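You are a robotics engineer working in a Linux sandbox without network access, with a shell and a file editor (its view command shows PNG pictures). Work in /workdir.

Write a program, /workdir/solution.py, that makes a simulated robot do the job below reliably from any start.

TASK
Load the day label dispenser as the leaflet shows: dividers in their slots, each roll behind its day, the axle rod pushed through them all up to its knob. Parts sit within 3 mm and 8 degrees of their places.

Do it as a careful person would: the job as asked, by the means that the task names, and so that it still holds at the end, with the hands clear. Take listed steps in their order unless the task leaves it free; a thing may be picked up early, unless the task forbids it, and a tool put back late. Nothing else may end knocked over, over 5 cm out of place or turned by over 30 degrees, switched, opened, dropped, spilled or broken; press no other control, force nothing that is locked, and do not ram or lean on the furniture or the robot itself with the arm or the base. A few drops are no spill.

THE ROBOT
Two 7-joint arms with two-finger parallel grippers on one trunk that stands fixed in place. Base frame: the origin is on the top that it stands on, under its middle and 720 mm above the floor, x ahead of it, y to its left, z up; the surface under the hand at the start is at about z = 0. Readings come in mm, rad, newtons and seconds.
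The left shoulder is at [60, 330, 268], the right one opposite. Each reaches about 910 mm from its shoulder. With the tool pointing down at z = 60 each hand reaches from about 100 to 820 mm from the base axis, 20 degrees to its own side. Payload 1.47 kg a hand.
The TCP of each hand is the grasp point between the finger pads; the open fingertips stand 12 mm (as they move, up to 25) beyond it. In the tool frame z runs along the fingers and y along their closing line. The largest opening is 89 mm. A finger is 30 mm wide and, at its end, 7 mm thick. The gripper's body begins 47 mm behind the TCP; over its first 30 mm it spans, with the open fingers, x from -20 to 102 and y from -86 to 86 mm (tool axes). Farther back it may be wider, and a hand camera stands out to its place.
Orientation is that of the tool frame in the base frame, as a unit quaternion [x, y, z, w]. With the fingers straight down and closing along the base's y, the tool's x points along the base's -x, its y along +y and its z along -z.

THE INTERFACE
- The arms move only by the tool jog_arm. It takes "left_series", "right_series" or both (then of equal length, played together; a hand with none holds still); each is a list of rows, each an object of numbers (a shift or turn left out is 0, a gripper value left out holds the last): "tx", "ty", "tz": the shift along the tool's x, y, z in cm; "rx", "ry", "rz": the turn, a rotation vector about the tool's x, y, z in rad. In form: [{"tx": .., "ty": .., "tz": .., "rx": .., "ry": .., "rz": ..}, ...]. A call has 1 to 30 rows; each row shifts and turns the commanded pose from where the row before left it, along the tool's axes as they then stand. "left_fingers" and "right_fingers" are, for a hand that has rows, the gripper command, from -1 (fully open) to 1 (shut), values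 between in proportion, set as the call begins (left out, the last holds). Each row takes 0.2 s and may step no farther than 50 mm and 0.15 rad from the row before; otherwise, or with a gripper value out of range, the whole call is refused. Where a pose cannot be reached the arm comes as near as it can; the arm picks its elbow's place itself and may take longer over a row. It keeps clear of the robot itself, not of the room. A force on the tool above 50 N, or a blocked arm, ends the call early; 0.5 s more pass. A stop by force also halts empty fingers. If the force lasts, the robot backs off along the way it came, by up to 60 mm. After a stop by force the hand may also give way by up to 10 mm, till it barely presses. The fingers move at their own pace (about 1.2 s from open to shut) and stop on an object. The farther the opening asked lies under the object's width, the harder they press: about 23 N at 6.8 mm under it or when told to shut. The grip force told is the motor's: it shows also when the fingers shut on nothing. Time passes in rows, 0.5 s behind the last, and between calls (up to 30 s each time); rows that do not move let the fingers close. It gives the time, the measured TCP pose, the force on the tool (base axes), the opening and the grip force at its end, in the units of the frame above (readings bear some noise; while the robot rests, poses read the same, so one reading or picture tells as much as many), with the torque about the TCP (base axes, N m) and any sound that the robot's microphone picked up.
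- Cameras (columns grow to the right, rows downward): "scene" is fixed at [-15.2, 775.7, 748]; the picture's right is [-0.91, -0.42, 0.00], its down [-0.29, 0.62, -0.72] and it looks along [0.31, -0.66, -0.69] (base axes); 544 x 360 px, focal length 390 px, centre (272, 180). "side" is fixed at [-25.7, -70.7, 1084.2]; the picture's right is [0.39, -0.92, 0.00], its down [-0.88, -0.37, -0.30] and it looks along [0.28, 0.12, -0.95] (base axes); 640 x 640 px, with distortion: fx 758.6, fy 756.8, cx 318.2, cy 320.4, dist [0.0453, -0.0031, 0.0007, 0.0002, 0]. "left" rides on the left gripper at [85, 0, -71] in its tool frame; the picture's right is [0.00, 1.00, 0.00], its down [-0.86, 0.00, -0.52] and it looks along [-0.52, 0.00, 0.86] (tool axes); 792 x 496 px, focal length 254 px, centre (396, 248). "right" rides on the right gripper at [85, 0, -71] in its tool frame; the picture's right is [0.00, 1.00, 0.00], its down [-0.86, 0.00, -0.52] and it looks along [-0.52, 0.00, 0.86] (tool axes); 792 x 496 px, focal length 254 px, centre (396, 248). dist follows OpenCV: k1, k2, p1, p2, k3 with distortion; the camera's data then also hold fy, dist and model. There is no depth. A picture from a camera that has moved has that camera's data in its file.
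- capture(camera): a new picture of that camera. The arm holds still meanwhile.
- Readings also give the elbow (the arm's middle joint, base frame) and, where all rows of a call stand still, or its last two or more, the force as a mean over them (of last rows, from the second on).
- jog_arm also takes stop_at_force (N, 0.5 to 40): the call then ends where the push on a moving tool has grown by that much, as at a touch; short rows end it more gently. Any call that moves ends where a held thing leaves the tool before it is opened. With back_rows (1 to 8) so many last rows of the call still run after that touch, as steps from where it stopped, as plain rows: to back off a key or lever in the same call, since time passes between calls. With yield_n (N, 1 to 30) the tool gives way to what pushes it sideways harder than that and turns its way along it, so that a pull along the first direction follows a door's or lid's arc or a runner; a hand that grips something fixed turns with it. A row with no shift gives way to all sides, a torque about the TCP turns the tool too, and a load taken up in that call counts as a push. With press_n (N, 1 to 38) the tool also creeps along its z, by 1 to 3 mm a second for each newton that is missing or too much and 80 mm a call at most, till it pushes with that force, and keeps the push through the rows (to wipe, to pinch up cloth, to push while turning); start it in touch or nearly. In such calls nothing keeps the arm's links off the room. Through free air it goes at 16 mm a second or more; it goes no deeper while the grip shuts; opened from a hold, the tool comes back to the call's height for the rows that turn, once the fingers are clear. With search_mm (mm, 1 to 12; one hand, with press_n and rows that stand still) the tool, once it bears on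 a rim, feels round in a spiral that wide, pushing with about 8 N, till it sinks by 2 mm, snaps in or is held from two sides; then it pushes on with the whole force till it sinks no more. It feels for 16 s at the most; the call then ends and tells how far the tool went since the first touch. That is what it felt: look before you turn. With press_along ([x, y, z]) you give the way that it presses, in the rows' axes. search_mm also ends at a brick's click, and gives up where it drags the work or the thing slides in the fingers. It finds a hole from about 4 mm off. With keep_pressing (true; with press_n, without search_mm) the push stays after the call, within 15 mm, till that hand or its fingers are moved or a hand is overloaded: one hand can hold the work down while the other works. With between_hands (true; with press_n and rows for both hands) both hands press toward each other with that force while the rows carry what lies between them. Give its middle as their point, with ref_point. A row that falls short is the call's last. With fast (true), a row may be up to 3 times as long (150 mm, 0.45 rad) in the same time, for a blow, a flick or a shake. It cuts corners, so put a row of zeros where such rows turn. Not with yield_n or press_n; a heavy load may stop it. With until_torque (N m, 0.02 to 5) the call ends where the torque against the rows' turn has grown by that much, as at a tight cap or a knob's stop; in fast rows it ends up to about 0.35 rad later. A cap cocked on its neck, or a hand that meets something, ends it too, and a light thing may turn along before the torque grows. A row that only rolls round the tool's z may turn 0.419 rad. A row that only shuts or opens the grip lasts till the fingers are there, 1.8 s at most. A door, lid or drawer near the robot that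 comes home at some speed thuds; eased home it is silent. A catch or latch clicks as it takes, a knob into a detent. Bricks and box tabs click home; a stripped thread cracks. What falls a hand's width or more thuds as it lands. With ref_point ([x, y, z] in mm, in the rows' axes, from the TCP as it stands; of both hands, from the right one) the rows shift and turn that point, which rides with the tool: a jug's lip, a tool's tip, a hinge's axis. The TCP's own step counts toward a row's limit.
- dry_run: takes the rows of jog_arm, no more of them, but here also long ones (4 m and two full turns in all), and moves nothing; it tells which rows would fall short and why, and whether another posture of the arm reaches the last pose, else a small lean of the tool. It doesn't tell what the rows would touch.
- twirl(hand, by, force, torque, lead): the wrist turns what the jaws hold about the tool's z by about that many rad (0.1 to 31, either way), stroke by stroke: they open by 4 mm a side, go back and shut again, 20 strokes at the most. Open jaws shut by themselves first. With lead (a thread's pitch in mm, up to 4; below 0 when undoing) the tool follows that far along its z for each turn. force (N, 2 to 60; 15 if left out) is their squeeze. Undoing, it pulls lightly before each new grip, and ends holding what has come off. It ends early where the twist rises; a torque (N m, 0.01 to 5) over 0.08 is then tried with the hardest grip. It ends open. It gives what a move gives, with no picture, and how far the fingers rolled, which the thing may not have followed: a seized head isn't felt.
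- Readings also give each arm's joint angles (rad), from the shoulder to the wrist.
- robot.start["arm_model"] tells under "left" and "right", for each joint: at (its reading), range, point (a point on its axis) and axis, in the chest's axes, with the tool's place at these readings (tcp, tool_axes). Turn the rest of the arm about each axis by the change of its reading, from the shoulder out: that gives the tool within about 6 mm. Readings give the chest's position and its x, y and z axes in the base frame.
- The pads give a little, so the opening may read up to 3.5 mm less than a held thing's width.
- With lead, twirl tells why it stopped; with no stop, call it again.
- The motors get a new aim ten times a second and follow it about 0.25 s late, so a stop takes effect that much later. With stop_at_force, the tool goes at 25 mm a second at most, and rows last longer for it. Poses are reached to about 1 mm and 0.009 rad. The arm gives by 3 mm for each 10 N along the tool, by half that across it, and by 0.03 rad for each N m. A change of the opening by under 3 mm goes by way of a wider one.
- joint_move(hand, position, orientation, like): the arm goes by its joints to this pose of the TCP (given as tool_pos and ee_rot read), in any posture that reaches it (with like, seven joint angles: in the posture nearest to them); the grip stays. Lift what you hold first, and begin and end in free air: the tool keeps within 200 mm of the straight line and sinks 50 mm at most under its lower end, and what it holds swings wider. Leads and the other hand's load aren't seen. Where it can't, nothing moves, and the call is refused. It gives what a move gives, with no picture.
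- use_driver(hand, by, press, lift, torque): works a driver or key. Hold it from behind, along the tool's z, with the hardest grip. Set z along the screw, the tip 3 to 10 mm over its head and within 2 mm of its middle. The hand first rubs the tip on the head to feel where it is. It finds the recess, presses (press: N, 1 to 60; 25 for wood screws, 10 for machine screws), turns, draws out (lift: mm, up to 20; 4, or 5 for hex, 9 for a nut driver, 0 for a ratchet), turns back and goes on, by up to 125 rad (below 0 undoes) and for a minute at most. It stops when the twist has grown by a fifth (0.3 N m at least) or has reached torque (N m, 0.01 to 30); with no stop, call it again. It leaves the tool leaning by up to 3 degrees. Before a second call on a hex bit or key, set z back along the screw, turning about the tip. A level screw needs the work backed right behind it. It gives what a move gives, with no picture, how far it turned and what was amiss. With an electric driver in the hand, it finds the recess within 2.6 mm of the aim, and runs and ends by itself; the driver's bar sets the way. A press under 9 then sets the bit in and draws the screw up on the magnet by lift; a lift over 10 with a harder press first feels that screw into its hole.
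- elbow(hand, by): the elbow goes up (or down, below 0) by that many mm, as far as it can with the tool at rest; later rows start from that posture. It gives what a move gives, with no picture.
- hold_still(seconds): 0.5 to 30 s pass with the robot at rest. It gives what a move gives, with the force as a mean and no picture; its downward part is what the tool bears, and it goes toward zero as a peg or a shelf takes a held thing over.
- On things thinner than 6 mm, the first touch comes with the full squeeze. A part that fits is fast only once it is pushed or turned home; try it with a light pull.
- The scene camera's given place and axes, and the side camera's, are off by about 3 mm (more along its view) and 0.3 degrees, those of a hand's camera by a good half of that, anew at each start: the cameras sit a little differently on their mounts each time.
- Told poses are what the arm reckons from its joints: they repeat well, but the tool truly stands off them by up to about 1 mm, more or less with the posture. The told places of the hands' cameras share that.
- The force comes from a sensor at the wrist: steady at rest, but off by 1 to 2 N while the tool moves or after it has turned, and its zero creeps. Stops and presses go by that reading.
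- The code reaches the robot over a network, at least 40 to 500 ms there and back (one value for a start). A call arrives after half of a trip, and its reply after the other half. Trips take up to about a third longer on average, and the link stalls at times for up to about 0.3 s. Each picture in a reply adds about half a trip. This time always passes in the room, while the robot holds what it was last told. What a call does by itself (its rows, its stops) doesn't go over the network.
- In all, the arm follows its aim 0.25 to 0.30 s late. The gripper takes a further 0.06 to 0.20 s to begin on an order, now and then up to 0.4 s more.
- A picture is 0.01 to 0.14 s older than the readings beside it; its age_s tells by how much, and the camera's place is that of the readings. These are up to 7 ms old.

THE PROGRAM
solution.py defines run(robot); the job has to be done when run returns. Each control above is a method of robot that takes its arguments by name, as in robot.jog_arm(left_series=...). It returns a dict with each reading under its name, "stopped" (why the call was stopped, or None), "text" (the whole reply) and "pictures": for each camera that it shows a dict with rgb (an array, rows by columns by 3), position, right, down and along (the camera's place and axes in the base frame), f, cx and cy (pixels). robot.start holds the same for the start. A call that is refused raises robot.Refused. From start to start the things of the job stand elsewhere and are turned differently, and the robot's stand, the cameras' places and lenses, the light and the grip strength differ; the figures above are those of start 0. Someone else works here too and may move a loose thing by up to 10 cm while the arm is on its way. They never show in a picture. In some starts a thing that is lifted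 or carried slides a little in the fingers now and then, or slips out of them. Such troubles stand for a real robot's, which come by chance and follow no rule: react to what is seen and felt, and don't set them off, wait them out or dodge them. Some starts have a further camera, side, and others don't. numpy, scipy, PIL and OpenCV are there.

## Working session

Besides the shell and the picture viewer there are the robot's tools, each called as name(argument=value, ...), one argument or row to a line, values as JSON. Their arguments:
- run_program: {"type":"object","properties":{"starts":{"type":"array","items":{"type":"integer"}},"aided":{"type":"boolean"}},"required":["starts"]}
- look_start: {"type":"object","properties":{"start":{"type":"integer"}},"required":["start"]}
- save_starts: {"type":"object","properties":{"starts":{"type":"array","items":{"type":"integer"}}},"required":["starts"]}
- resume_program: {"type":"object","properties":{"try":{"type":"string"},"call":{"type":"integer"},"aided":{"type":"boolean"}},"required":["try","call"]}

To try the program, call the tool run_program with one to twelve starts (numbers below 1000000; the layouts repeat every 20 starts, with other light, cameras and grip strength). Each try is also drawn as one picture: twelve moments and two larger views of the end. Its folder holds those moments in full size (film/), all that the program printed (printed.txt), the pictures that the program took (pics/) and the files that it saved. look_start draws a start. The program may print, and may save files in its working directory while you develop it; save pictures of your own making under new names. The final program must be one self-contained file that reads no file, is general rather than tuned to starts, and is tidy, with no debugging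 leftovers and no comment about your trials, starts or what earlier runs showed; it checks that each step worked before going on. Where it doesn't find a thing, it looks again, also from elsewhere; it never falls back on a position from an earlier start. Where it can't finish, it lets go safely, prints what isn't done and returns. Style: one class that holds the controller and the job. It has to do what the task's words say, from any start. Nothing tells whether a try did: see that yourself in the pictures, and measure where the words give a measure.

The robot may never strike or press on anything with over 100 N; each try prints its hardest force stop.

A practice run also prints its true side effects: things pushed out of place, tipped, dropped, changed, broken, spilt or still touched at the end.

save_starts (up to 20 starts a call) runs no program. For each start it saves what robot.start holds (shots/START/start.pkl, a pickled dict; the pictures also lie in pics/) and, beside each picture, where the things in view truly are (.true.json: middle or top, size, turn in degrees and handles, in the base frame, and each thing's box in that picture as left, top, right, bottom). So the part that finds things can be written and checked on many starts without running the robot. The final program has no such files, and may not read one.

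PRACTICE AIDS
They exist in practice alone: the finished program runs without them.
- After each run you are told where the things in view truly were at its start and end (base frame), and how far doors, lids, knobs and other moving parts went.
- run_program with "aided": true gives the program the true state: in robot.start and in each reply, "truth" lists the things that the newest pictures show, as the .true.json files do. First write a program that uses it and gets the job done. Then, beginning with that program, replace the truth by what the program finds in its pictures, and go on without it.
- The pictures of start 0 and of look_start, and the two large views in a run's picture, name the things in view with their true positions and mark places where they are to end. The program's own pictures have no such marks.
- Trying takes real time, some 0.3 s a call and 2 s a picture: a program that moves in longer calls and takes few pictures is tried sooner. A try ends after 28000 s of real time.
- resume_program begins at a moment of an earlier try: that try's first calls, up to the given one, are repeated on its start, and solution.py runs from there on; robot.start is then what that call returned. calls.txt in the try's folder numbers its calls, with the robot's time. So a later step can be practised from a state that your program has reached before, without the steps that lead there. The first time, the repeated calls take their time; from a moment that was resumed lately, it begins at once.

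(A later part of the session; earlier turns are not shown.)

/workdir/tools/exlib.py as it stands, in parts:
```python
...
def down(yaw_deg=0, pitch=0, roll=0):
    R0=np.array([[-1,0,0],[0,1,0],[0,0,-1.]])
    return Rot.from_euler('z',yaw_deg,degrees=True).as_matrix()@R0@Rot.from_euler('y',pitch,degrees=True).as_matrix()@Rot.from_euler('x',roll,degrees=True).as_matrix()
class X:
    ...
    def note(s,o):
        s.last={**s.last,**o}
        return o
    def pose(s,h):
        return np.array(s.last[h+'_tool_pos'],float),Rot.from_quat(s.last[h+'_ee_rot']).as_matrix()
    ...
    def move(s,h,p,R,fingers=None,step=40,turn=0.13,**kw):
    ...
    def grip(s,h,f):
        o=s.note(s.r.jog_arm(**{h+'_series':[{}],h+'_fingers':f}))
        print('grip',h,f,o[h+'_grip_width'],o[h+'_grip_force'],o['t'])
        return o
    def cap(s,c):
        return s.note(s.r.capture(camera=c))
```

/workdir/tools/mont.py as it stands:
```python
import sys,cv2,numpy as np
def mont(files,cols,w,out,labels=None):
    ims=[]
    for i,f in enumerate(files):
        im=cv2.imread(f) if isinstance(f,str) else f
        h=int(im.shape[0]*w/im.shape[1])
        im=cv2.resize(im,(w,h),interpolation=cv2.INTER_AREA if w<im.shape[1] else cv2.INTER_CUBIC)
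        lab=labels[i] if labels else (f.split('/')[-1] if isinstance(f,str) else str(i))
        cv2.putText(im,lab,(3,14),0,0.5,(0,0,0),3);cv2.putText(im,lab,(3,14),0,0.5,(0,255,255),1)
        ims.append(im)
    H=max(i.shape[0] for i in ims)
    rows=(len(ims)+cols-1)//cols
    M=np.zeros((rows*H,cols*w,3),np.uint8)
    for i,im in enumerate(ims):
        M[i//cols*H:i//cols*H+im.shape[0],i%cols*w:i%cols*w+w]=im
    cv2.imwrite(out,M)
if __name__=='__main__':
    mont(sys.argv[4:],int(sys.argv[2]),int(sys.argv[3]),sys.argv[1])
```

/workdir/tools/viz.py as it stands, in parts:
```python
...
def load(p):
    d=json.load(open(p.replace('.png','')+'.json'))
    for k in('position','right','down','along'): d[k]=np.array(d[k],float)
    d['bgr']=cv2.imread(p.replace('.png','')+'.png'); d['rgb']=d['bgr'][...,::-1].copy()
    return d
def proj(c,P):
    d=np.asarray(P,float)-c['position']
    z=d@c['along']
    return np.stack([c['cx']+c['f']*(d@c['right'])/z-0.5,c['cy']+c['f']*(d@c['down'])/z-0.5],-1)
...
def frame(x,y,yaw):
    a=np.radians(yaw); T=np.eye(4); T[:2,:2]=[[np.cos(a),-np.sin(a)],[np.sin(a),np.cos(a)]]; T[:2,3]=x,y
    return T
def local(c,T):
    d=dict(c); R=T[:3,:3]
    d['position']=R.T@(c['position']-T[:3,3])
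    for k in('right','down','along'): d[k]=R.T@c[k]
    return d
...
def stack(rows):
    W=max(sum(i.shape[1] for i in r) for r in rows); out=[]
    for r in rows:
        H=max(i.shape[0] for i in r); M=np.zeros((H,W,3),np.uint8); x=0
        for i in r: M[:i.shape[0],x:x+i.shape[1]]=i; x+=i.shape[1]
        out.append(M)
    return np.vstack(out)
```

View /workdir/tmp/a.png

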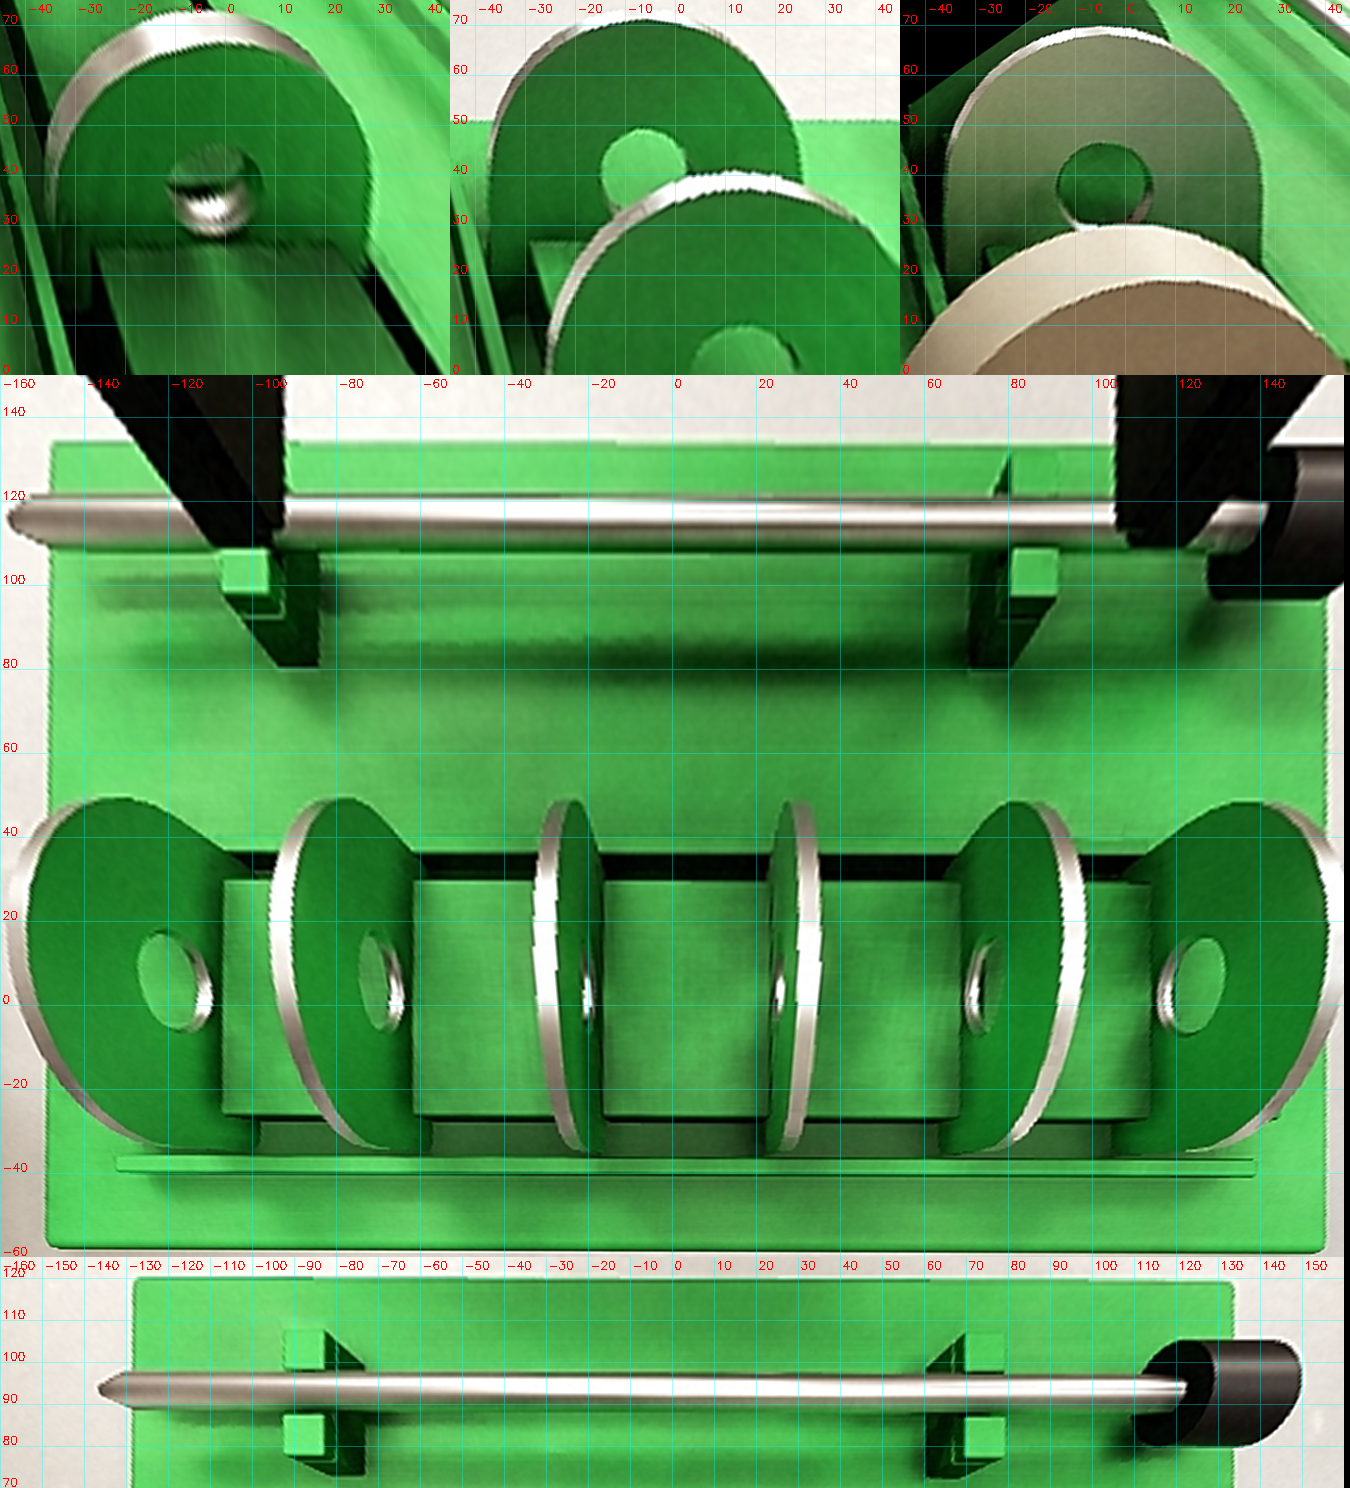

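```bash
cd /workdir; cat > tools/meas.py <<'E'
import sys; sys.path.insert(0,'/workdir/tools')
from viz import *
from scipy.optimize import least_squares
from scipy.spatial.transform import Rotation as Rot
from scipy.spatial import ConvexHull
from scipy.ndimage import map_coordinates
def hull(pts):
    return np.unique(np.round(ConvexHull(np.array(pts,float)).equations,5),axis=0)
def prism(profile,x0,x1): return hull([(x,y,z) for x in(x0,x1) for y,z in profile])
def box(x0,x1,y0,y1,z0,z1): return prism([(y0,z0),(y1,z0),(y1,z1),(y0,z1)],x0,x1)
def hidden(eye,P,solids,shrink=0.35):
    D=P-eye; out=np.zeros(len(P),bool)
    for S in solids:
        a=S[:,:3]@eye+S[:,3]+shrink; b=D@S[:,:3].T
        with np.errstate(divide='ignore',invalid='ignore'): t=-a/b
        lo=np.where(b<0,t,0).max(1); hi=np.where(b>0,t,1).min(1)
        out|=np.maximum(lo,0)<np.minimum(hi,1)
    return out
def seg(a,b,n,m=0.12):
    a=np.array(a,float);b=np.array(b,float); t=np.linspace(m,1-m,n)[:,None]
    return np.hstack([a+t*(b-a),np.tile((b-a)/np.linalg.norm(b-a),(n,1))])
def arc(x,y,z,r,a0,a1,n):
    a=np.radians(np.linspace(a0,a1,n))
    return np.stack([x+0*a,y+r*np.cos(a),z+r*np.sin(a),0*a,-np.sin(a),np.cos(a)],1)
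def corr(v,e):
    d=dict(v); A=np.stack([v['right'],v['down'],v['along']],1)
    d['position']=v['position']+A@e[:3]; A=A@Rot.from_rotvec(np.array(e[3:6])/100).as_matrix()
    d['right'],d['down'],d['along']=A.T
    if len(e)>6: d['f']=v['f']*(1+e[6]/100)
    return d
def search(img,uv,n,half):
    s=np.arange(-half-1,half+1.01,0.5); t=np.stack([-n[:,1],n[:,0]],1)
    acc=0
    for k in(-1,0,1):
        q=(uv[:,None]+s[None,:,None]*n[:,None]+k*t[:,None]).astype(np.float32)
        acc=acc+cv2.remap(img,q[...,0],q[...,1],cv2.INTER_LINEAR)/3
    g=np.linalg.norm(acc[:,2:]-acc[:,:-2],axis=2); s=s[1:-1]
    pk=(g[:,1:-1]>=g[:,:-2])&(g[:,1:-1]>g[:,2:])
    i=np.argmax(g[:,1:-1]*pk*np.exp(-0.5*(s[1:-1]/half*1.2)**2),1)+1; r=np.arange(len(uv))
    a,b,c=g[r,i-1],g[r,i],g[r,i+1]
    return s[i]+0.25*(a-c)/np.minimum(a-2*b+c,-1e-6), b*pk[r,i-1]
def handmask(v):
    m=(v['bgr'].max(2)<45).astype(np.uint8); m[:285]=0; m[450:]=1
    m=cv2.morphologyEx(m,cv2.MORPH_OPEN,np.ones((9,9)))
    return cv2.dilate(m,np.ones((13,13)))
def fit(model,solids,par,views,fixed=(),halves=(6,4,3,2,1.5,1.5),e0=None,fix_e=False,draw=None):
    names=[k for k in par if k not in fixed]; p0=np.array([par[k] for k in names],float)
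    e0=np.zeros(7) if e0 is None else np.array(e0,float)
    x=np.r_[p0,e0,np.zeros(3*len(views))]
    def un(x):
        p=dict(par); p.update(zip(names,x[:len(names)])); e=x[len(names):len(names)+7]; o=x[len(names)+7:].reshape(-1,3)
        T=frame(p['X'],p['Y'],p['yaw']); vs=[]
        for v,oo in zip(views,o):
            c=corr(v,e); c['position']=c['position']+oo; vs.append(local(c,T))
        return p,e,o,vs
    for v in views: v['img']=cv2.GaussianBlur(v['bgr'].astype(np.float32),(0,0),0.6); v['hm']=handmask(v)
    for half in halves:
        p,e,o,vs=un(x); S=solids(p); C=[]
        for v in vs:
            M=model(p,v['position']); uv=proj(v,M[:,:3]); t=proj(v,M[:,:3]+0.1*M[:,3:])-uv; L=np.linalg.norm(t,axis=1); t/=L[:,None]+1e-9; n=np.stack([-t[:,1],t[:,0]],1)
            ok=(uv[:,0]>8)&(uv[:,0]<784)&(uv[:,1]>8)&(uv[:,1]<488)&((M[:,:3]-v['position'])@v['along']>10)&~hidden(v['position'],M[:,:3],S)
            I=np.flatnonzero(ok); I=I[v['hm'][uv[I,1].astype(int),uv[I,0].astype(int)]==0]
            d,g=search(v['img'],uv[I],n[I],half); k=g>12
            C.append((I[k],uv[I[k]]+d[k,None]*n[I[k]],n[I[k]]))
        def res(x):
            p,e,o,vs=un(x); r=[]
            for v,(I,q,n) in zip(vs,C):
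                rr=((proj(v,model(p,v['position'])[I,:3])-q)*n).sum(1); r.append(np.sign(rr)*np.sqrt(0.16*np.log1p(rr**2/0.16))*2 if half<3.5 else np.sign(rr)*np.sqrt(np.log1p(rr**2))*2)
            return np.r_[np.concatenate(r),(x[:len(names)]-p0)/3,(e-e0)/np.array([2,2,2,.3,.3,.3,.5])*(300 if fix_e else 3),o.ravel()/0.4*4]
        x=least_squares(res,x,max_nfev=6).x
    p,e,o,vs=un(x)
    print({k:round(float(v),2) for k,v in p.items()}); print('cam',np.round(e,2),'view offs rms',np.round(o.std(0),2),'max',np.round(abs(o).max(),2))
    rr=[((proj(v,model(p,v['position'])[I,:3])-q)*n).sum(1) for v,(I,q,n) in zip(vs,C)]
    print('n, mad',[(len(r),round(float(np.median(abs(r))),2)) for r in rr])
    return p,e,vs
def overlay(v,M,S=None,crop=None,s=2):
    uv=proj(v,M[:,:3]); ok=((M[:,:3]-v['position'])@v['along']>10)
    if S is not None: ok&=~hidden(v['position'],M[:,:3],S)
    im=cv2.resize(v['bgr'],None,fx=s,fy=s,interpolation=cv2.INTER_CUBIC)
    for u in uv[ok]:
        if abs(u).max()<3000: cv2.circle(im,(int(((u[0]+.5)*s-.5)*16),int(((u[1]+.5)*s-.5)*16)),16,(255,0,255),-1,cv2.LINE_AA,4)
    if crop: im=im[int(crop[1]*s):int(crop[3]*s),int(crop[0]*s):int(crop[2]*s)]
    return im
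E
cat > tmp/md.py <<'E'
import sys; sys.path.insert(0,'/workdir/tools')
from meas import *
par=dict(X=224.0,Y=77.5,yaw=-102,xi=116.2,tw=8.5,R=32,za=47,zf=20,yb=12,yt=29,zt=36.5,ys=33,yw=36,st=2.8,sb=1.8,p=33.6,zl=21.5,l0=-46.5,l1=-36.5,lw=15,rc=8,zb=15,bx0=-130,bx1=127,by0=-49,by1=41,yf=-33)
def model(p,eye):
    g=type('o',(),p); E=[]
    for s in(-1,1):
        for x in(g.xi,g.xi+g.tw): E.append(arc(s*x,0,g.za,g.R,0,180,30))
        E.append(arc(s*g.xi,0,g.za,g.rc,0,345,16))
        for k in range(7):
            xc=(k-3)*g.p
            E.append(seg((xc-10,s*g.yb,g.zf),(xc+10,s*g.yb,g.zf),2)); E.append(seg((xc-10,s*g.yt,g.zt),(xc+10,s*g.yt,g.zt),2)); E.append(seg((xc-10,s*g.yw,g.zt),(xc+10,s*g.yw,g.zt),2))
        for k in range(6):
            xc=(k-2.5)*g.p
            for u in(-1,1):
                E.append(seg((xc+u*g.sb,s*g.yb,g.zf),(xc+u*g.st,s*g.yt,g.zt),6,0.2)); E.append(seg((xc+u*g.st,s*g.yt,g.zt),(xc+u*g.st,s*g.ys,g.zt),1,0.5))
            E.append(seg((xc-1,s*g.ys,g.zt),(xc+1,s*g.ys,g.zt),1,0.5))
    E.append(arc(g.xi+g.tw,0,g.za,g.rc,0,345,16))
    for k in range(7):
        xc=(k-3)*g.p
        for u in(-1,1): E.append(seg((xc+u*g.lw,g.l0,g.zl),(xc+u*g.lw,g.l1,g.zl),4,0.2))
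        for y in(g.l0,g.l1): E.append(seg((xc-g.lw,y,g.zl),(xc+g.lw,y,g.zl),5))
    for z in(0,g.zb):
        for x in(g.bx0,g.bx1): E.append(seg((x,g.by0,z),(x,g.by1,z),12))
        E.append(seg((g.bx0,g.by1,z),(g.bx1,g.by1,z),20))
    E.append(seg((g.bx0,g.by0,g.zl),(g.bx1,g.by0,g.zl),20))
    return np.vstack(E)
def solids(p):
    g=type('o',(),p); S=[box(g.bx0,g.bx1,g.by0,g.by1,0,g.zb),box(-g.xi,g.xi,g.by0,-g.ys,0,g.zl),box(-g.xi,g.xi,-g.ys,g.ys,0,g.zf)]
    D=[(g.R*np.cos(a),g.za+g.R*np.sin(a)) for a in np.linspace(0,np.pi,17)]+[(-g.R,0),(g.R,0)]
    for s in(-1,1):
        S.append(prism(D,s*g.xi,s*(g.xi+g.tw))); S.append(box(-g.xi,g.xi,s*g.ys,s*g.yw,0,g.zt))
        for k in range(7):
            xc=(k-3)*g.p
            S.append(hull([(xc+u*(g.p/2-w),s*y,z) for u in(-1,1) for y,z,w in((g.yb,g.zf,g.sb),(g.ys,g.zf,g.sb),(g.ys,g.zt,g.st),(g.yt,g.zt,g.st))]))
    return S
if __name__=='__main__':
    A=[load(f'runs/004_start1/pics/{n}_right') for n in('005','007','009','011','014','016','018','021')]
    B=[load(f'runs/005_start1/pics/{n}_right') for n in('006','008','010','025','028','030','033','035','038')]
    C=[load(f'runs/005_start1/pics/{n}_right') for n in('013','015','017','019','022')]
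    p,e,vs=fit(model,solids,par,A[:5],halves=(8,6,4,3),e0=[0,1,2,0,0,0,0])
    p,e,vs=fit(model,solids,p,A+B,e0=e,halves=(6,4,3,2))
    p,e,vs=fit(model,solids,p,A+B+C,e0=e,halves=(4,3,2,1.5))
    ov=lambda i,c,s:overlay(vs[i],model(p,0),solids(p),c,s)
    cv2.imwrite('tmp/a.png',stack([[ov(2,(80,110,720,310),2.5)],[ov(6,(310,220,480,400),3),ov(13,(250,0,560,270),2),ov(20,(560,20,792,300),2)]]))
E
time python3 tmp/md.py
```

```text
{'X': 225.95, 'Y': 76.88, 'yaw': -102.0, 'xi': 116.42, 'tw': 10.15, 'R': 31.95, 'za': 48.28, 'zf': 21.36, 'yb': 12.07, 'yt': 28.98, 'zt': 38.24, 'ys': 32.66, 'yw': 36.77, 'st': 2.77, 'sb': 1.8, 'p': 33.84, 'zl': 21.43, 'l0': -48.63, 'l1': -39.09, 'lw': 15.13, 'rc': 8.0, 'zb': 21.1, 'bx0': -127.17, 'bx1': 116.95, 'by0': -50.54, 'by1': 41.0, 'yf': -33.0}
cam [ 0.01  0.65  2.38 -0.08  0.15  0.01  0.  ] view offs rms [0.05 0.05 0.08] max 0.14
n, mad [(547, 0.13), (535, 0.13), (526, 0.13), (485, 0.14), (484, 0.17)]
{'X': 226.75, 'Y': 78.06, 'yaw': -101.94, 'xi': 116.35, 'tw': 10.14, 'R': 31.93, 'za': 46.85, 'zf': 19.93, 'yb': 12.03, 'yt': 28.95, 'zt': 36.84, 'ys': 32.6, 'yw': 36.72, 'st': 2.76, 'sb': 1.81, 'p': 33.81, 'zl': 20.0, 'l0': -48.51, 'l1': -39.13, 'lw': 15.12, 'rc': 7.99, 'zb': 19.9, 'bx0': -126.92, 'bx1': 116.42, 'by0': -50.22, 'by1': 40.65, 'yf': -33.0}
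cam [ 1.28  0.22  3.95 -0.17  0.21 -0.06 -0.02] view offs rms [0.07 0.08 0.08] max 0.21
n, mad [(543, 0.13), (534, 0.13), (522, 0.13), (482, 0.13), (486, 0.14), (377, 0.11), (388, 0.13), (445, 0.12), (491, 0.09), (535, 0.11), (490, 0.12), (473, 0.14), (453, 0.15), (449, 0.1), (364, 0.11), (237, 0.15), (353, 0.17)]
{'X': 226.76, 'Y': 78.06, 'yaw': -101.95, 'xi': 116.33, 'tw': 10.13, 'R': 31.92, 'za': 46.79, 'zf': 19.83, 'yb': 12.01, 'yt': 28.96, 'zt': 36.79, 'ys': 32.59, 'yw': 36.67, 'st': 2.79, 'sb': 1.83, 'p': 33.8, 'zl': 19.97, 'l0': -48.49, 'l1': -39.14, 'lw': 15.12, 'rc': 8.02, 'zb': 19.84, 'bx0': -126.9, 'bx1': 116.38, 'by0': -49.92, 'by1': 40.66, 'yf': -33.0}
cam [ 1.3   0.22  4.   -0.16  0.2  -0.05  0.  ] view offs rms [0.07 0.08 0.09] max 0.21
n, mad [(542, 0.13), (532, 0.12), (518, 0.13), (479, 0.14), (482, 0.15), (373, 0.11), (386, 0.13), (444, 0.11), (490, 0.1), (530, 0.1), (489, 0.12), (470, 0.14), (451, 0.15), (449, 0.11), (361, 0.1), (236, 0.12), (345, 0.17), (118, 0.17), (149, 0.15), (116, 0.15), (193, 0.12), (195, 0.12)]
real	3m44.361s
user	3m52.384s
sys	0m0.606s
```

View /workdir/tmp/a.png

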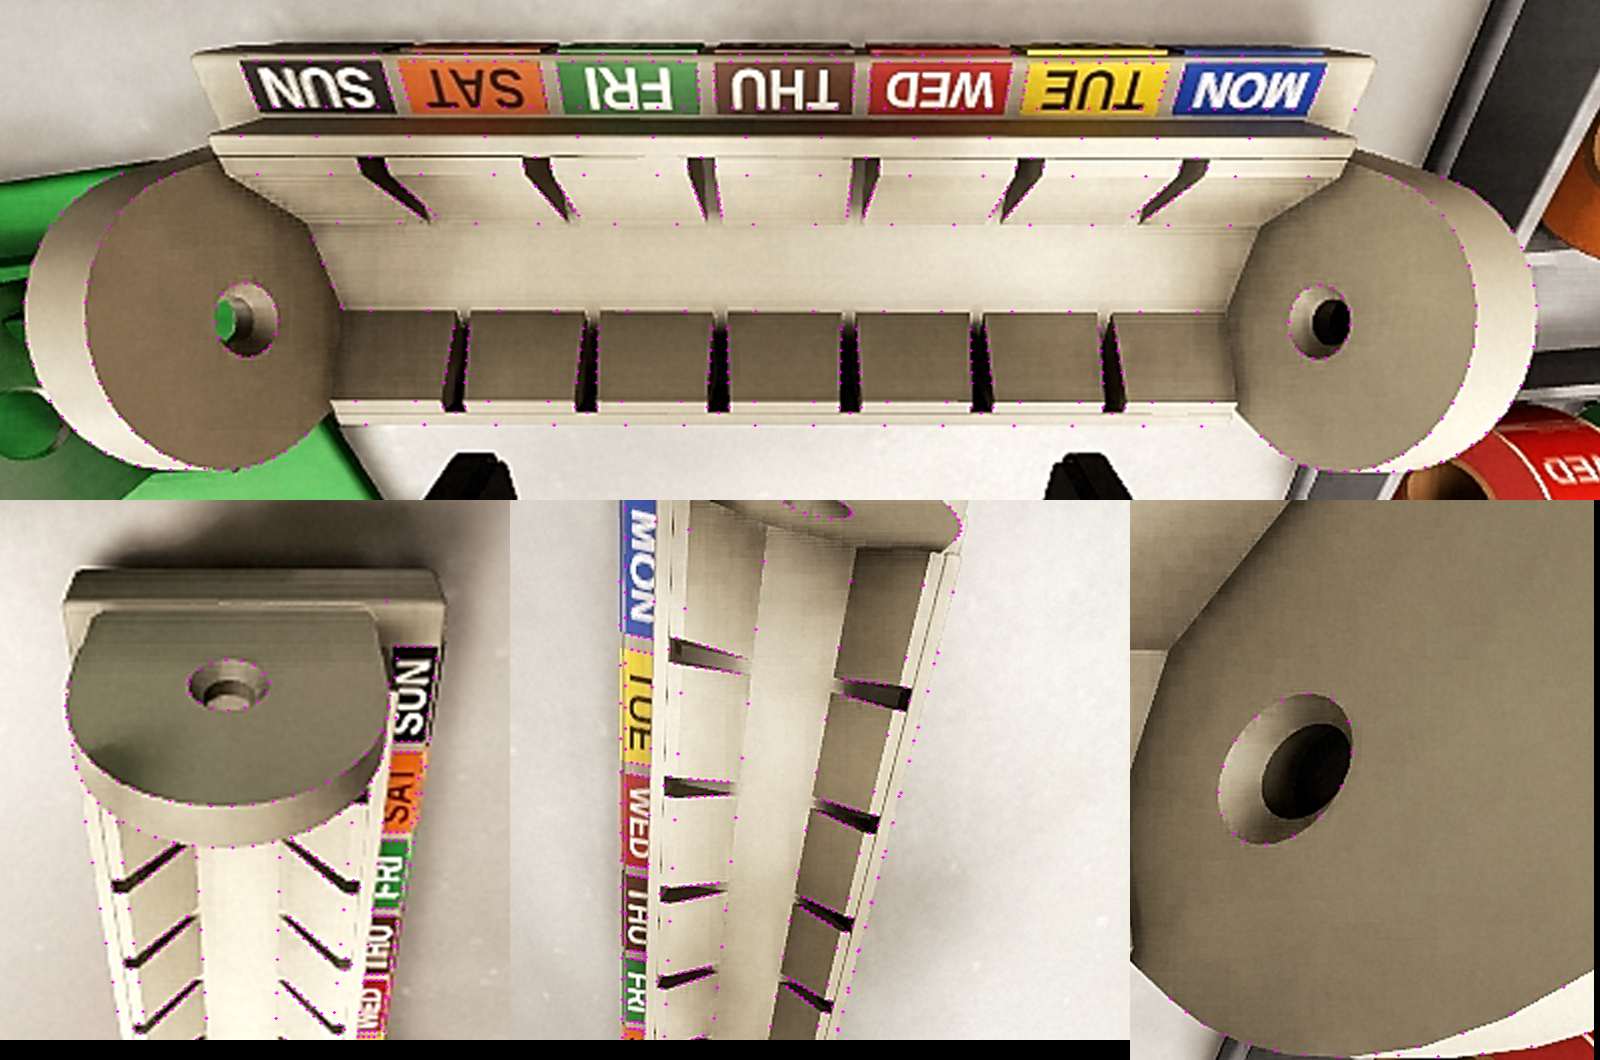

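```bash
cd /workdir; cat > tools/kin.py <<'E'
import numpy as np
from scipy.spatial.transform import Rotation as Rot
def rodr(a,t):
    K=np.array([[0,-a[2],a[1]],[a[2],0,-a[0]],[-a[1],a[0],0]]); return np.eye(3)+np.sin(t)*K+(1-np.cos(t))*K@K
class Arm:
    def __init__(s,start,h):
        m=start['arm_model'][h]; s.at=np.array(m['at']); s.lim=np.array(m['range'])
        s.pt=np.array(m['point'])+start['chest position']; s.ax=np.array(m['axis']); s.ax/=np.linalg.norm(s.ax,axis=1)[:,None]
        s.tcp=np.array(m['tcp'])+start['chest position']; s.R=Rot.from_matrix(np.array(m['tool_axes']).T).as_matrix()
    def fk(s,q):
        R=np.eye(3); t=np.zeros(3); P=[];A=[]
        for i in range(7):
            P.append(R@s.pt[i]+t); A.append(R@s.ax[i]); r=rodr(s.ax[i],q[i]-s.at[i]); t=t+R@(s.pt[i]-r@s.pt[i]); R=R@r
        return R@s.tcp+t,R@s.R,np.array(P),np.array(A)
    def ik(s,p,R,q,n=60):
        q=np.array(q,float); W=np.array([1,1,.02,1,1,1,1.])
        for _ in range(n):
            p0,R0,P,A=s.fk(q); e=np.r_[(p-p0)/300,Rot.from_matrix(R@R0.T).as_rotvec()]
            J=np.vstack([np.cross(A,p0-P).T/300,A.T])*W
            d=W*(J.T@np.linalg.solve(J@J.T+1e-4*np.eye(6),e)); q=np.clip(q+d*min(1,.4/abs(d).max()),s.lim[:,0],s.lim[:,1])
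            if abs(e).max()<1e-4: return q
        return None
    def upright(s,p,R):
        sh=s.pt[0]; az=np.arctan2(p[1]-sh[1],p[0]-sh[0])
        q=np.array([az*s.ax[0][2],0,0,2.2,0,.9,0]); R0=s.fk(q)[1]
        x=R0.T@R[:,0]; a=np.arctan2(x[1],x[0]); q[6]=a*np.sign(s.fk(q)[3][6]@R0[:,2])
        return s.ik(np.array(p,float),R,q)
E
python3 - <<'E'
import sys,pickle; sys.path.insert(0,'tools')
from kin import *; from exlib import down
d=pickle.load(open('shots/1/start.pkl','rb'))
np.set_printoptions(precision=2,suppress=True,linewidth=150)
for h in('right','left'):
    a=Arm(d,h); p,R,P,A=a.fk(np.zeros(7)); print(h,p,R,P,A,sep='\n')
a=Arm(d,'right'); print(a.fk([0.75,0.12,0.4,2.31,-0.07,0.72,-1.74])[0])
for p in([209,-326,65],[213,-274,65],[244,-405,65],[223,-127,65],[181,-330,75]):
    for pit in(0,-10,-15,-20,-25,-30): print(p,pit,a.upright(p,down(180,pit)))
print(down(180,-20))
E
```

```text
right
[ -40.81 -330.12 1150.53]
[[-1.  0. -0.]
 [-0. -1. -0.]
 [-0. -0.  1.]]
[[  60.1  -330.1   268.1 ]
 [  60.1  -330.1   268.1 ]
 [  60.1  -330.07  561.09]
 [ 112.61 -330.13  561.18]
 [  35.13 -330.15  903.7 ]
 [  35.13 -330.15  903.7 ]
 [ -40.84 -330.14 1000.73]]
[[ 0.  0.  1.]
 [-0.  1.  0.]
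 [-0. -0.  1.]
 [-0.  1. -0.]
 [-0.  0.  1.]
 [-0.  1.  0.]
 [-0. -0.  1.]]
left
[ -41.    329.91 1150.49]
[[-1.  0.  0.]
 [-0. -1.  0.]
 [ 0.  0.  1.]]
[[  60.1   329.9   268.1 ]
 [  60.1   329.9   268.1 ]
 [  60.14  329.95  561.17]
 [ 112.58  329.91  561.13]
 [  35.1   329.91  903.66]
 [  35.1   329.91  903.66]
 [ -40.95  329.95 1000.69]]
[[ 0.  0. -1.]
 [-0.  1.  0.]
 [-0. -0. -1.]
 [ 0.  1. -0.]
 [ 0. -0. -1.]
 [ 0.  1. -0.]
 [-0. -0. -1.]]
[242.66  76.01 100.72]
[209, -326, 65] 0 None
[209, -326, 65] -10 None
[209, -326, 65] -15 [ 0.02 -0.69 -0.    3.1   0.01  0.99  0.02]
[209, -326, 65] -20 [ 0.02 -0.56 -0.    3.03  0.01  1.01  0.01]
[209, -326, 65] -25 [ 0.02 -0.44 -0.    2.96  0.01  1.05  0.01]
[209, -326, 65] -30 [ 0.02 -0.33 -0.    2.89  0.01  1.1   0.01]
[213, -274, 65] 0 None
[213, -274, 65] -10 [ 0.29 -0.75 -0.    3.14  0.06  0.92  0.25]
[213, -274, 65] -15 [ 0.27 -0.62 -0.    3.07  0.09  0.95  0.21]
[213, -274, 65] -20 [ 0.25 -0.5  -0.    3.    0.1   0.98  0.18]
[213, -274, 65] -25 [ 0.23 -0.39 -0.    2.93  0.11  1.03  0.15]
[213, -274, 65] -30 [ 0.22 -0.29 -0.    2.86  0.12  1.08  0.13]
[244, -405, 65] 0 None
[244, -405, 65] -10 [-0.34 -0.54  0.    3.03 -0.08  0.82 -0.28]
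[244, -405, 65] -15 [-0.31 -0.44  0.    2.96 -0.1   0.87 -0.24]
[244, -405, 65] -20 [-0.29 -0.35  0.    2.89 -0.12  0.94 -0.2 ]
[244, -405, 65] -25 [-0.27 -0.25  0.    2.82 -0.14  1.   -0.18]
[244, -405, 65] -30 [-0.26 -0.17  0.    2.75 -0.14  1.07 -0.15]
[223, -127, 65] 0 [ 0.89 -0.4  -0.    2.97  0.    0.57  0.89]
[223, -127, 65] -10 [ 0.82 -0.3  -0.    2.87  0.2   0.71  0.66]
[223, -127, 65] -15 [ 0.78 -0.24 -0.    2.81  0.26  0.78  0.57]
[223, -127, 65] -20 [ 0.73 -0.18 -0.    2.75  0.31  0.86  0.5 ]
[223, -127, 65] -25 [ 0.69 -0.12 -0.    2.69  0.34  0.94  0.44]
[223, -127, 65] -30 [ 0.66 -0.05 -0.    2.63  0.37  1.02  0.39]
[181, -330, 75] 0 None
[181, -330, 75] -10 None
[181, -330, 75] -15 None
[181, -330, 75] -20 [ 0.   -0.77 -0.    3.11  0.    1.15  0.  ]
[181, -330, 75] -25 [ 0.   -0.62 -0.    3.04  0.    1.16  0.  ]
[181, -330, 75] -30 [ 0.   -0.49 -0.    2.98  0.    1.18  0.  ]
[[ 0.94 -0.   -0.34]
 [-0.   -1.    0.  ]
 [-0.34  0.   -0.94]]
```

```bash
cd /workdir; cat > tmp/ex3.py <<'E'
Z=np.array([0,0,1.])
def U(a): return np.array([np.cos(np.radians(a)),np.sin(np.radians(a)),0])
def run(robot):
    x=X(robot); A={h:Arm(robot.start,h) for h in('left','right')}
    def jm(h,p,R):
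        p=np.array(p,float); q=A[h].upright(p,R)
        o=x.note(robot.joint_move(hand=h,position=p.tolist(),orientation=Rot.from_matrix(R).as_quat().tolist(),like=q.tolist()))
        p1,R1=x.pose(h)
        print('jm',h,np.round(p,1),'err',np.round(p1-p,1),np.round(np.degrees(Rot.from_matrix(R1@R.T).as_rotvec()),2),o['stopped'],np.round(q,2),np.round(o[h+'_joint angles'],2),o['t'])
    x.move('right',[330,-200,270],down(0)); x.move('left',[300,350,300],down(0))
    c=np.array([226.76,78.06,0]); ex=U(-101.95); ey=U(-11.95)
    D=[(223,-126.6),(220.2,-166.5),(217.4,-206.4),(214.6,-246.3),(211.8,-286.2),(209,-326.1)]
    for i,d in enumerate(D):
        R=down(176,-20); hole=np.array([d[0],d[1],35.]); g=hole-R[:,2]*(32-20+24.5)
        if i==0:
            jm('left',[250,400,220],down(180,-20))
        jm('right',g+Z*70,R); x.grip('right',0.55); x.cap('right')
        x.move('right',g,R); x.grip('right',1); x.move('right',g+Z*85,R)
        if i==0:
            x.move('right',[270,0,190],down(180,-20)); 
            jm('left',[250,230,170],down(180,-20)); x.cap('left')
            x.move('left',[170,170,170],down(180,-20)); x.cap('left')
            x.move('left',[250,400,220],down(180,-20))
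        R=down(168.05,-20); s=c+ex*(i-2.5)*33.8+Z*47; g=s-R[:,2]*(32-20+24.5)
        x.move('right',g+Z*75,R); x.move('right',g+Z*24,R); x.move('right',g+Z*22,R); x.cap('right')
        o=x.move('right',g-Z*3,R,step=3,stop_at_force=3); print('   seat err',np.round(x.pose('right')[0]-g,1))
        x.grip('right',0.7); x.move('right',g+Z*60,R); x.cap('right')
        print([ (t['centre'],t['yaw'],t['tilt']) for t in x.last['truth'] if t['name']=='divider'] if isinstance(x.last['truth'],list) else x.last['truth'])
    jm('right',[300,-250,220],down(180,-10))
    Rl=dict(mon=(346,380),tue=(236,333),wed=(333,264),thu=(248,448),fri=(340,322),sat=(230,275),sun=(242,391))
    for k,(n,d) in enumerate(Rl.items()):
        R=down(174,-20 if d[0]<280 else 0); cen=np.array([d[0],d[1],35.]); g=cen-R[:,2]*(27-11+24.9)
        jm('left',g+Z*70,R); x.grip('left',0.0); x.cap('left')
        x.move('left',g,R); x.grip('left',1); x.move('left',g+Z*95,R)
        R=down(168.05,0); s=c+ex*(k-3)*33.8+Z*47
        g=s+Z*(33.5+24.9)
        x.move('left',g+Z*60,R); x.cap('left')
        x.move('left',g,R,step=5,stop_at_force=3); print('   seat err',np.round(x.pose('left')[0]-g,1))
        o=x.grip('left',0.25); print(o['text'][-200:] if 'sound' in o['text'] else ''); x.move('left',g+Z*60,R); x.cap('left')
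    jm('left',[300,400,220],down(180,-10))
E
cat tools/exlib.py tools/kin.py tmp/ex3.py > solution.py
```

```text
(no output)
```

run_program(
  starts=[1],
  aided=true,
)

```text
start 1: the program ran to its end; ended at 241 s after 179 calls; force stops 0; side effects: none; picture: runs/006_start1/film.png
truly, at the start (base frame, mm): label dispenser middle [223.0, 80.0, 40.0], turned -102.0 degrees; monday label roll middle [346.0, 380.0, 35.0], turned -6.0 degrees; tuesday label roll middle [236.0, 333.0, 35.0], turned -6.0 degrees; wednesday label roll middle [333.0, 264.0, 35.0], turned -6.0 degrees; thursday label roll middle [248.0, 448.0, 35.0], turned -6.0 degrees; friday label roll middle [340.0, 322.0, 35.0], turned -6.0 degrees; saturday label roll middle [230.0, 275.0, 35.0], turned -6.0 degrees; sunday label roll middle [242.0, 391.0, 35.0], turned -6.0 degrees; divider middle [223.0, -127.0, 38.0], turned -94.0 degrees; divider middle [220.0, -166.0, 38.0], turned -94.0 degrees; divider middle [217.0, -206.0, 38.0], turned -94.0 degrees; divider middle [214.0, -246.0, 38.0], turned -94.0 degrees; divider middle [212.0, -286.0, 38.0], turned -94.0 degrees; divider middle [209.0, -326.0, 38.0], turned -94.0 degrees; axle rod middle [311.0, -233.0, 28.0], turned 176.0 degrees; day label leaflet middle [553.0, 150.0, 133.0], turned -87.0 degrees
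truly, at the end (base frame, mm): label dispenser middle [223.0, 80.0, 40.0], turned -102.0 degrees; monday label roll middle [247.0, 176.0, 47.0], turned -11.0 degrees; tuesday label roll middle [242.0, 144.0, 47.0], turned -13.0 degrees; wednesday label roll middle [234.0, 114.0, 47.0], turned -12.0 degrees; thursday label roll middle [227.0, 78.0, 47.0], turned -12.0 degrees; friday label roll middle [222.0, 47.0, 47.0], turned 168.0 degrees; saturday label roll middle [215.0, 13.0, 48.0], turned -32.0 degrees; sunday label roll middle [205.0, -26.0, 85.0], turned 52.0 degrees; divider middle [244.0, 161.0, 50.0], turned -102.0 degrees; divider middle [238.0, 128.0, 50.0], turned -102.0 degrees; divider middle [231.0, 98.0, 49.0], turned -102.0 degrees; divider middle [224.0, 63.0, 50.0], turned -102.0 degrees; divider middle [217.0, 31.0, 49.0], turned -102.0 degrees; divider middle [210.0, -1.0, 49.0], turned -102.0 degrees; axle rod middle [311.0, -233.0, 28.0], turned 176.0 degrees; roll cradle middle [292.0, 356.0, 15.0], turned -96.0 degrees
73.4] err [-0.1  0.5 -0.1] [0.27 0.4  0.14] stop None F [0.0, -0.7, 0.6] w 44.4 q [ 0.23 -0.38  0.02  2.88  0.06  0.99  0.1 ] t 213.6 [] 1.3
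grip left 1 24.8 28.1 215.2
move left [243.9 273.5 168.4] err [-0.1 -0.   0.2] [-0.16 -0.16 -0.14] stop None F [-0.1, -0.7, 0.7] w 24.8 q [ 0.23 -0.63  0.01  2.74  0.05  1.38  0.11] t 216.6 [] 2.4
move left [212.8  11.9 165.4] err [-1.3  0.3  0.8] [-0.13 -0.1   0.02] stop None F [0.0, 0.3, -0.3] w 24.8 q [ 0.49 -0.39  0.61  2.55  0.27  0.93  0.7 ] t 218.8 [] 3.9
move left [212.8  11.9 105.4] err [-0.1  0.6 40.7] [-0.13 -0.1   0.02] stop stopped in row 6 (left hand): the force on the tool changed by as much as was asked; the commanded pose now lies on the row's line, as far along as the tool got F [0.0, -0.1, 0.7] w 24.8 q [ 0.48 -0.35  0.63  2.58  0.26  0.86  0.71] t 221.1 [] 4.2
   seat err [-0.1  0.6 40.7]
grip left 0.25 33.6 0.1 222.3

move left [212.8  11.9 165.4] err [ 0.  -0.   0.4] [0.26 0.32 0.02] stop None F [0.1, 0.0, -0.2] w 33.6 q [ 0.49 -0.38  0.61  2.54  0.27  0.94  0.7 ] t 223.2 [] 0.9
jm left [255.9 389.5 143.4] err [-0.2  0.6 -0.1] [-0.01 -0.17  0.06] None [-0.19 -0.55  0.    2.76 -0.1   1.26 -0.24] [-0.18 -0.55 -0.01  2.77 -0.11  1.26 -0.24] 225.7
grip left 0.0 44.4 0.1 226.9
move left [255.9 389.5  73.4] err [-0.9 -0.6 -0.1] [-0.36  0.32 -0.1 ] stop None F [-0.3, -0.7, 0.9] w 44.4 q [-0.19 -0.35 -0.01  2.86 -0.12  0.98 -0.22] t 228.4 [] 1.4
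grip left 1 24.8 27.8 229.9
move left [255.9 389.5 168.4] err [ 0.3 -0.   0.2] [0.18 0.18 0.38] stop None F [0.0, -0.7, 0.2] w 24.8 q [-0.18 -0.58 -0.01  2.71 -0.1   1.35 -0.24] t 231.3 [] 3.0
move left [205.8 -21.1 165.4] err [-1.7  0.  -0.3] [ 0.19 -0.37  0.02] stop None F [0.1, -0.1, -0.3] w 24.8 q [ 0.19 -0.38  0.95  2.45  0.37  0.95  0.68] t 234.3 [] 5.9
move left [205.8 -21.1 105.4] err [-0.7  0.3 40.9] [ 0.08 -0.35  0.02] stop stopped in row 6 (left hand): the force on the tool changed by as much as was asked; the commanded pose now lies on the row's line, as far along as the tool got F [0.0, -0.5, 1.2] w 24.8 q [ 0.17 -0.33  0.99  2.48  0.36  0.88  0.7 ] t 236.6 [] 3.6
   seat err [-0.7  0.3 40.9]
grip left 0.25 33.6 0.0 237.8

move left [205.8 -21.1 165.4] err [-0.8  0.   0.2] [ 0.08 -0.35 -0.45] stop None F [0.3, -0.3, 0.0] w 33.6 q [ 0.2  -0.38  0.95  2.45  0.37  0.95  0.67] t 238.8 [] 1.3
jm left [300. 400. 220.] err [-0.4  0.2 -0.3] [-0.1   0.1   0.12] None [-0.25 -0.63  0.    2.59 -0.04  1.35 -0.23] [-0.25 -0.63  0.    2.59 -0.04  1.35 -0.23] 241.3
```

```bash
cd /workdir; grep -E "seat|grip (right|left) 1|^\[|^\{" runs/006_start1/printed.txt | cut -c1-260 | head -60; sed -n 3,16p runs/006_start1/printed.txt | cut -c1-230; ls runs/006_start1/pics | grep png | tr '\n' ' '
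```

```text
grip right 1 2.8 24.9 17.8
   seat err [0.1 0.2 0.4]
[([244.0, 161.0, 50.0], -102.0, 0), ([220.0, -166.0, 38.0], -94.0, 2), ([217.0, -206.0, 38.0], -94.0, 2), ([214.0, -246.0, 38.0], -94.0, 2), ([212.0, -286.0, 38.0], -94.0, 2), ([209.0, -326.0, 38.0], -94.0, 2)]
grip right 1 2.8 24.6 43.4
   seat err [0.3 0.7 0.4]
[([244.0, 161.0, 50.0], -102.0, 0), ([237.0, 126.0, 49.0], -102.0, 4), ([217.0, -206.0, 38.0], -94.0, 2), ([214.0, -246.0, 38.0], -94.0, 2), ([211.0, -287.0, 38.0], -94.0, 0), ([209.0, -327.0, 38.0], -94.0, 0)]
grip right 1 2.8 25.1 61.7
   seat err [-0.1  0.7 -0.3]
[([244.0, 161.0, 50.0], -102.0, 0), ([237.0, 126.0, 49.0], -102.0, 4), ([231.0, 95.0, 50.0], -102.0, 0), ([214.0, -246.0, 38.0], -94.0, 2), ([211.0, -287.0, 38.0], -94.0, 0), ([209.0, -327.0, 38.0], -94.0, 0)]
grip right 1 2.8 25.1 79.9
   seat err [ 0.5 -0.   0.1]
[([244.0, 161.0, 50.0], -102.0, 0), ([237.0, 126.0, 49.0], -102.0, 4), ([231.0, 95.0, 50.0], -102.0, 0), ([223.0, 60.0, 49.0], -102.0, 5), ([211.0, -287.0, 38.0], -94.0, 0), ([209.0, -327.0, 38.0], -94.0, 0)]
grip right 1 2.8 25.4 97.7
   seat err [0.8 0.4 0.3]
[([244.0, 161.0, 50.0], -102.0, 0), ([237.0, 126.0, 49.0], -102.0, 4), ([231.0, 95.0, 50.0], -102.0, 0), ([223.0, 60.0, 49.0], -102.0, 5), ([217.0, 29.0, 50.0], -102.0, 0), ([209.0, -327.0, 38.0], -94.0, 0)]
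grip right 1 2.8 25.2 115.9
   seat err [0.4 0.8 7.6]
[([244.0, 161.0, 50.0], -102.0, 0), ([237.0, 126.0, 49.0], -102.0, 4), ([231.0, 95.0, 50.0], -102.0, 0), ([223.0, 60.0, 49.0], -102.0, 5), ([217.0, 29.0, 50.0], -102.0, 0), ([209.0, -6.0, 50.0], -102.0, 4)]
grip left 1 24.8 28.3 136.2
   seat err [-0.3 -1.1 -0.1]
grip left 1 24.8 27.5 151.7
   seat err [-0.3  0.4  0.5]
grip left 1 24.8 27.9 166.9
   seat err [ 0.2  0.4 17.3]
grip left 1 24.8 28.4 183.2
   seat err [0.2 0.4 0.4]
grip left 1 25.3 27.7 200.4
   seat err [ 1.2 -0.1 41.5]
grip left 1 24.8 28.1 215.2
   seat err [-0.1  0.6 40.7]
grip left 1 24.8 27.8 229.9
   seat err [-0.7  0.3 40.9]
jm left [250. 400. 220.] err [-0.4  0.1  0.2] [-0.34  0.04  0.06] None [-0.25 -0.65  0.    2.6  -0.09  1.53 -0.23] [-0.24 -0.65 -0.01  2.6  -0.09  1.53 -0.23] 7.3
jm right [ 235.5 -127.5  139.3] err [-0.3 -0.6 -0.5] [-0.   -0.06  0.04] None [ 0.67 -0.36 -0.    2.66  0.26  1.12  0.6 ] [ 0.63 -0.37  0.04  2.66  0.27  1.13  0.58] 12.7
grip right 0.55 20.0 0.1 14.7
move right [ 235.5 -127.5   69.3] err [-0.2 -0.   0.6] [-0.11  0.17  0.06] stop None F [0.5, -6.1, -3.7] w 20.0 q [ 0.64 -0.18  0.05  2.73  0.32  0.88  0.52] t 16.2 [] 1.5
grip right 1 2.8 24.9 17.8
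move right [ 235.5 -127.5  154.3] err [-0.3  0.4  0.1] [-0.11  0.06  0.06] stop None F [0.4, -5.9, -3.6] w 2.8 q [ 0.62 -0.39  0.05  2.63  0.27  1.18  0.6 ] t 19.2 [] 3.7
move right [270   0 190] err [ 0.4  1.1 -0.3] [-0.15 -0.19 -0.21] stop None F [0.7, -5.7, -3.6] w 2.8 q [ 0.69 -0.04  0.17  2.19  0.28  1.24  0.74] t 20.8 [] 3.0
jm left [250. 230. 170.] err [ 0.1 -0.5 -0.5] [ 0.43  0.04 -0.19] None [ 0.36 -0.56 -0.    2.69  0.12  1.34  0.31] [ 0.34 -0.55  0.02  2.69  0.13  1.34  0.3 ] 22.4
move left [170 170 170] err [-0.1  0.1  0.7] [-0.25 -0.3  -0.07] stop None F [-1.2, -1.7, -0.4] w 88.8 q [ 0.5  -0.76  0.19  2.81  0.34  1.38  0.5 ] t 24.1 [] 2.7
move left [250 400 220] err [-1.2  1.2 -0.5] [-0.17  0.04  0.38] stop None F [-1.5, -1.8, -0.3] w 88.8 q [ 0.15 -0.69 -0.34  2.6  -0.24  1.57 -0.03] t 26.8 [] 4.8
move right [256.5 158.1 156.3] err [-0.1  0.1  0.5] [0.05 0.26 0.17] stop None F [0.5, -6.0, -3.6] w 2.8 q [0.88 0.34 0.2  1.83 0.3  1.1  1.12] t 28.5 [] 3.4
move right [256.5 158.1 105.3] err [ 0.3 -0.   0.7] [ 0.19  0.02 -0.21] stop None F [0.5, -5.5, -3.9] w 2.8 q [0.88 0.41 0.2  1.89 0.31 0.97 1.09] t 29.7 [] 2.3
move right [256.5 158.1 103.3] err [-0.1 -0.3 -0.4] [-0.14 -0.42  0.19] stop None F [0.8, -5.9, -3.7] w 2.8 q [0.89 0.42 0.2  1.88 0.3  0.97 1.1 ] t 30.7 [] 2.6
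move right [256.5 158.1  78.3] err [0.1 0.2 3.4] [-0.06  0.28  0.19] stop stopped in row 9 (right hand): the force on the tool changed by as much as was asked; the commanded pose now lies on the row's line, as far along as the too
000_left.png 000_right.png 000_scene.png 000_side.png 008_right.png 015_left.png 018_left.png 024_right.png 029_right.png 033_right.png 041_right.png 046_right.png 050_right.png 058_right.png 063_right.png 067_right.png 075_right.png 080_right.png 084_right.png 092_right.png 097_right.png 100_right.png 109_right.png 114_right.png 118_left.png 124_left.png 129_left.png 132_left.png 138_left.png 143_left.png 146_left.png 152_left.png 156_left.png 160_left.png 165_left.png 170_left.png 173_left.png 179_left.png 183_left.png 186_left.png 192_left.png 196_left.png 200_left.png 205_left.png 210_left.png 
```

```bash
cd /workdir; cd runs/006_start1/pics; python3 /workdir/tools/mont.py /workdir/tmp/m.png 3 600 008_right.png 015_left.png 018_left.png 024_right.png 092_right.png 114_right.png 124_left.png 156_left.png 210_left.png
```

```text
(no output)
```

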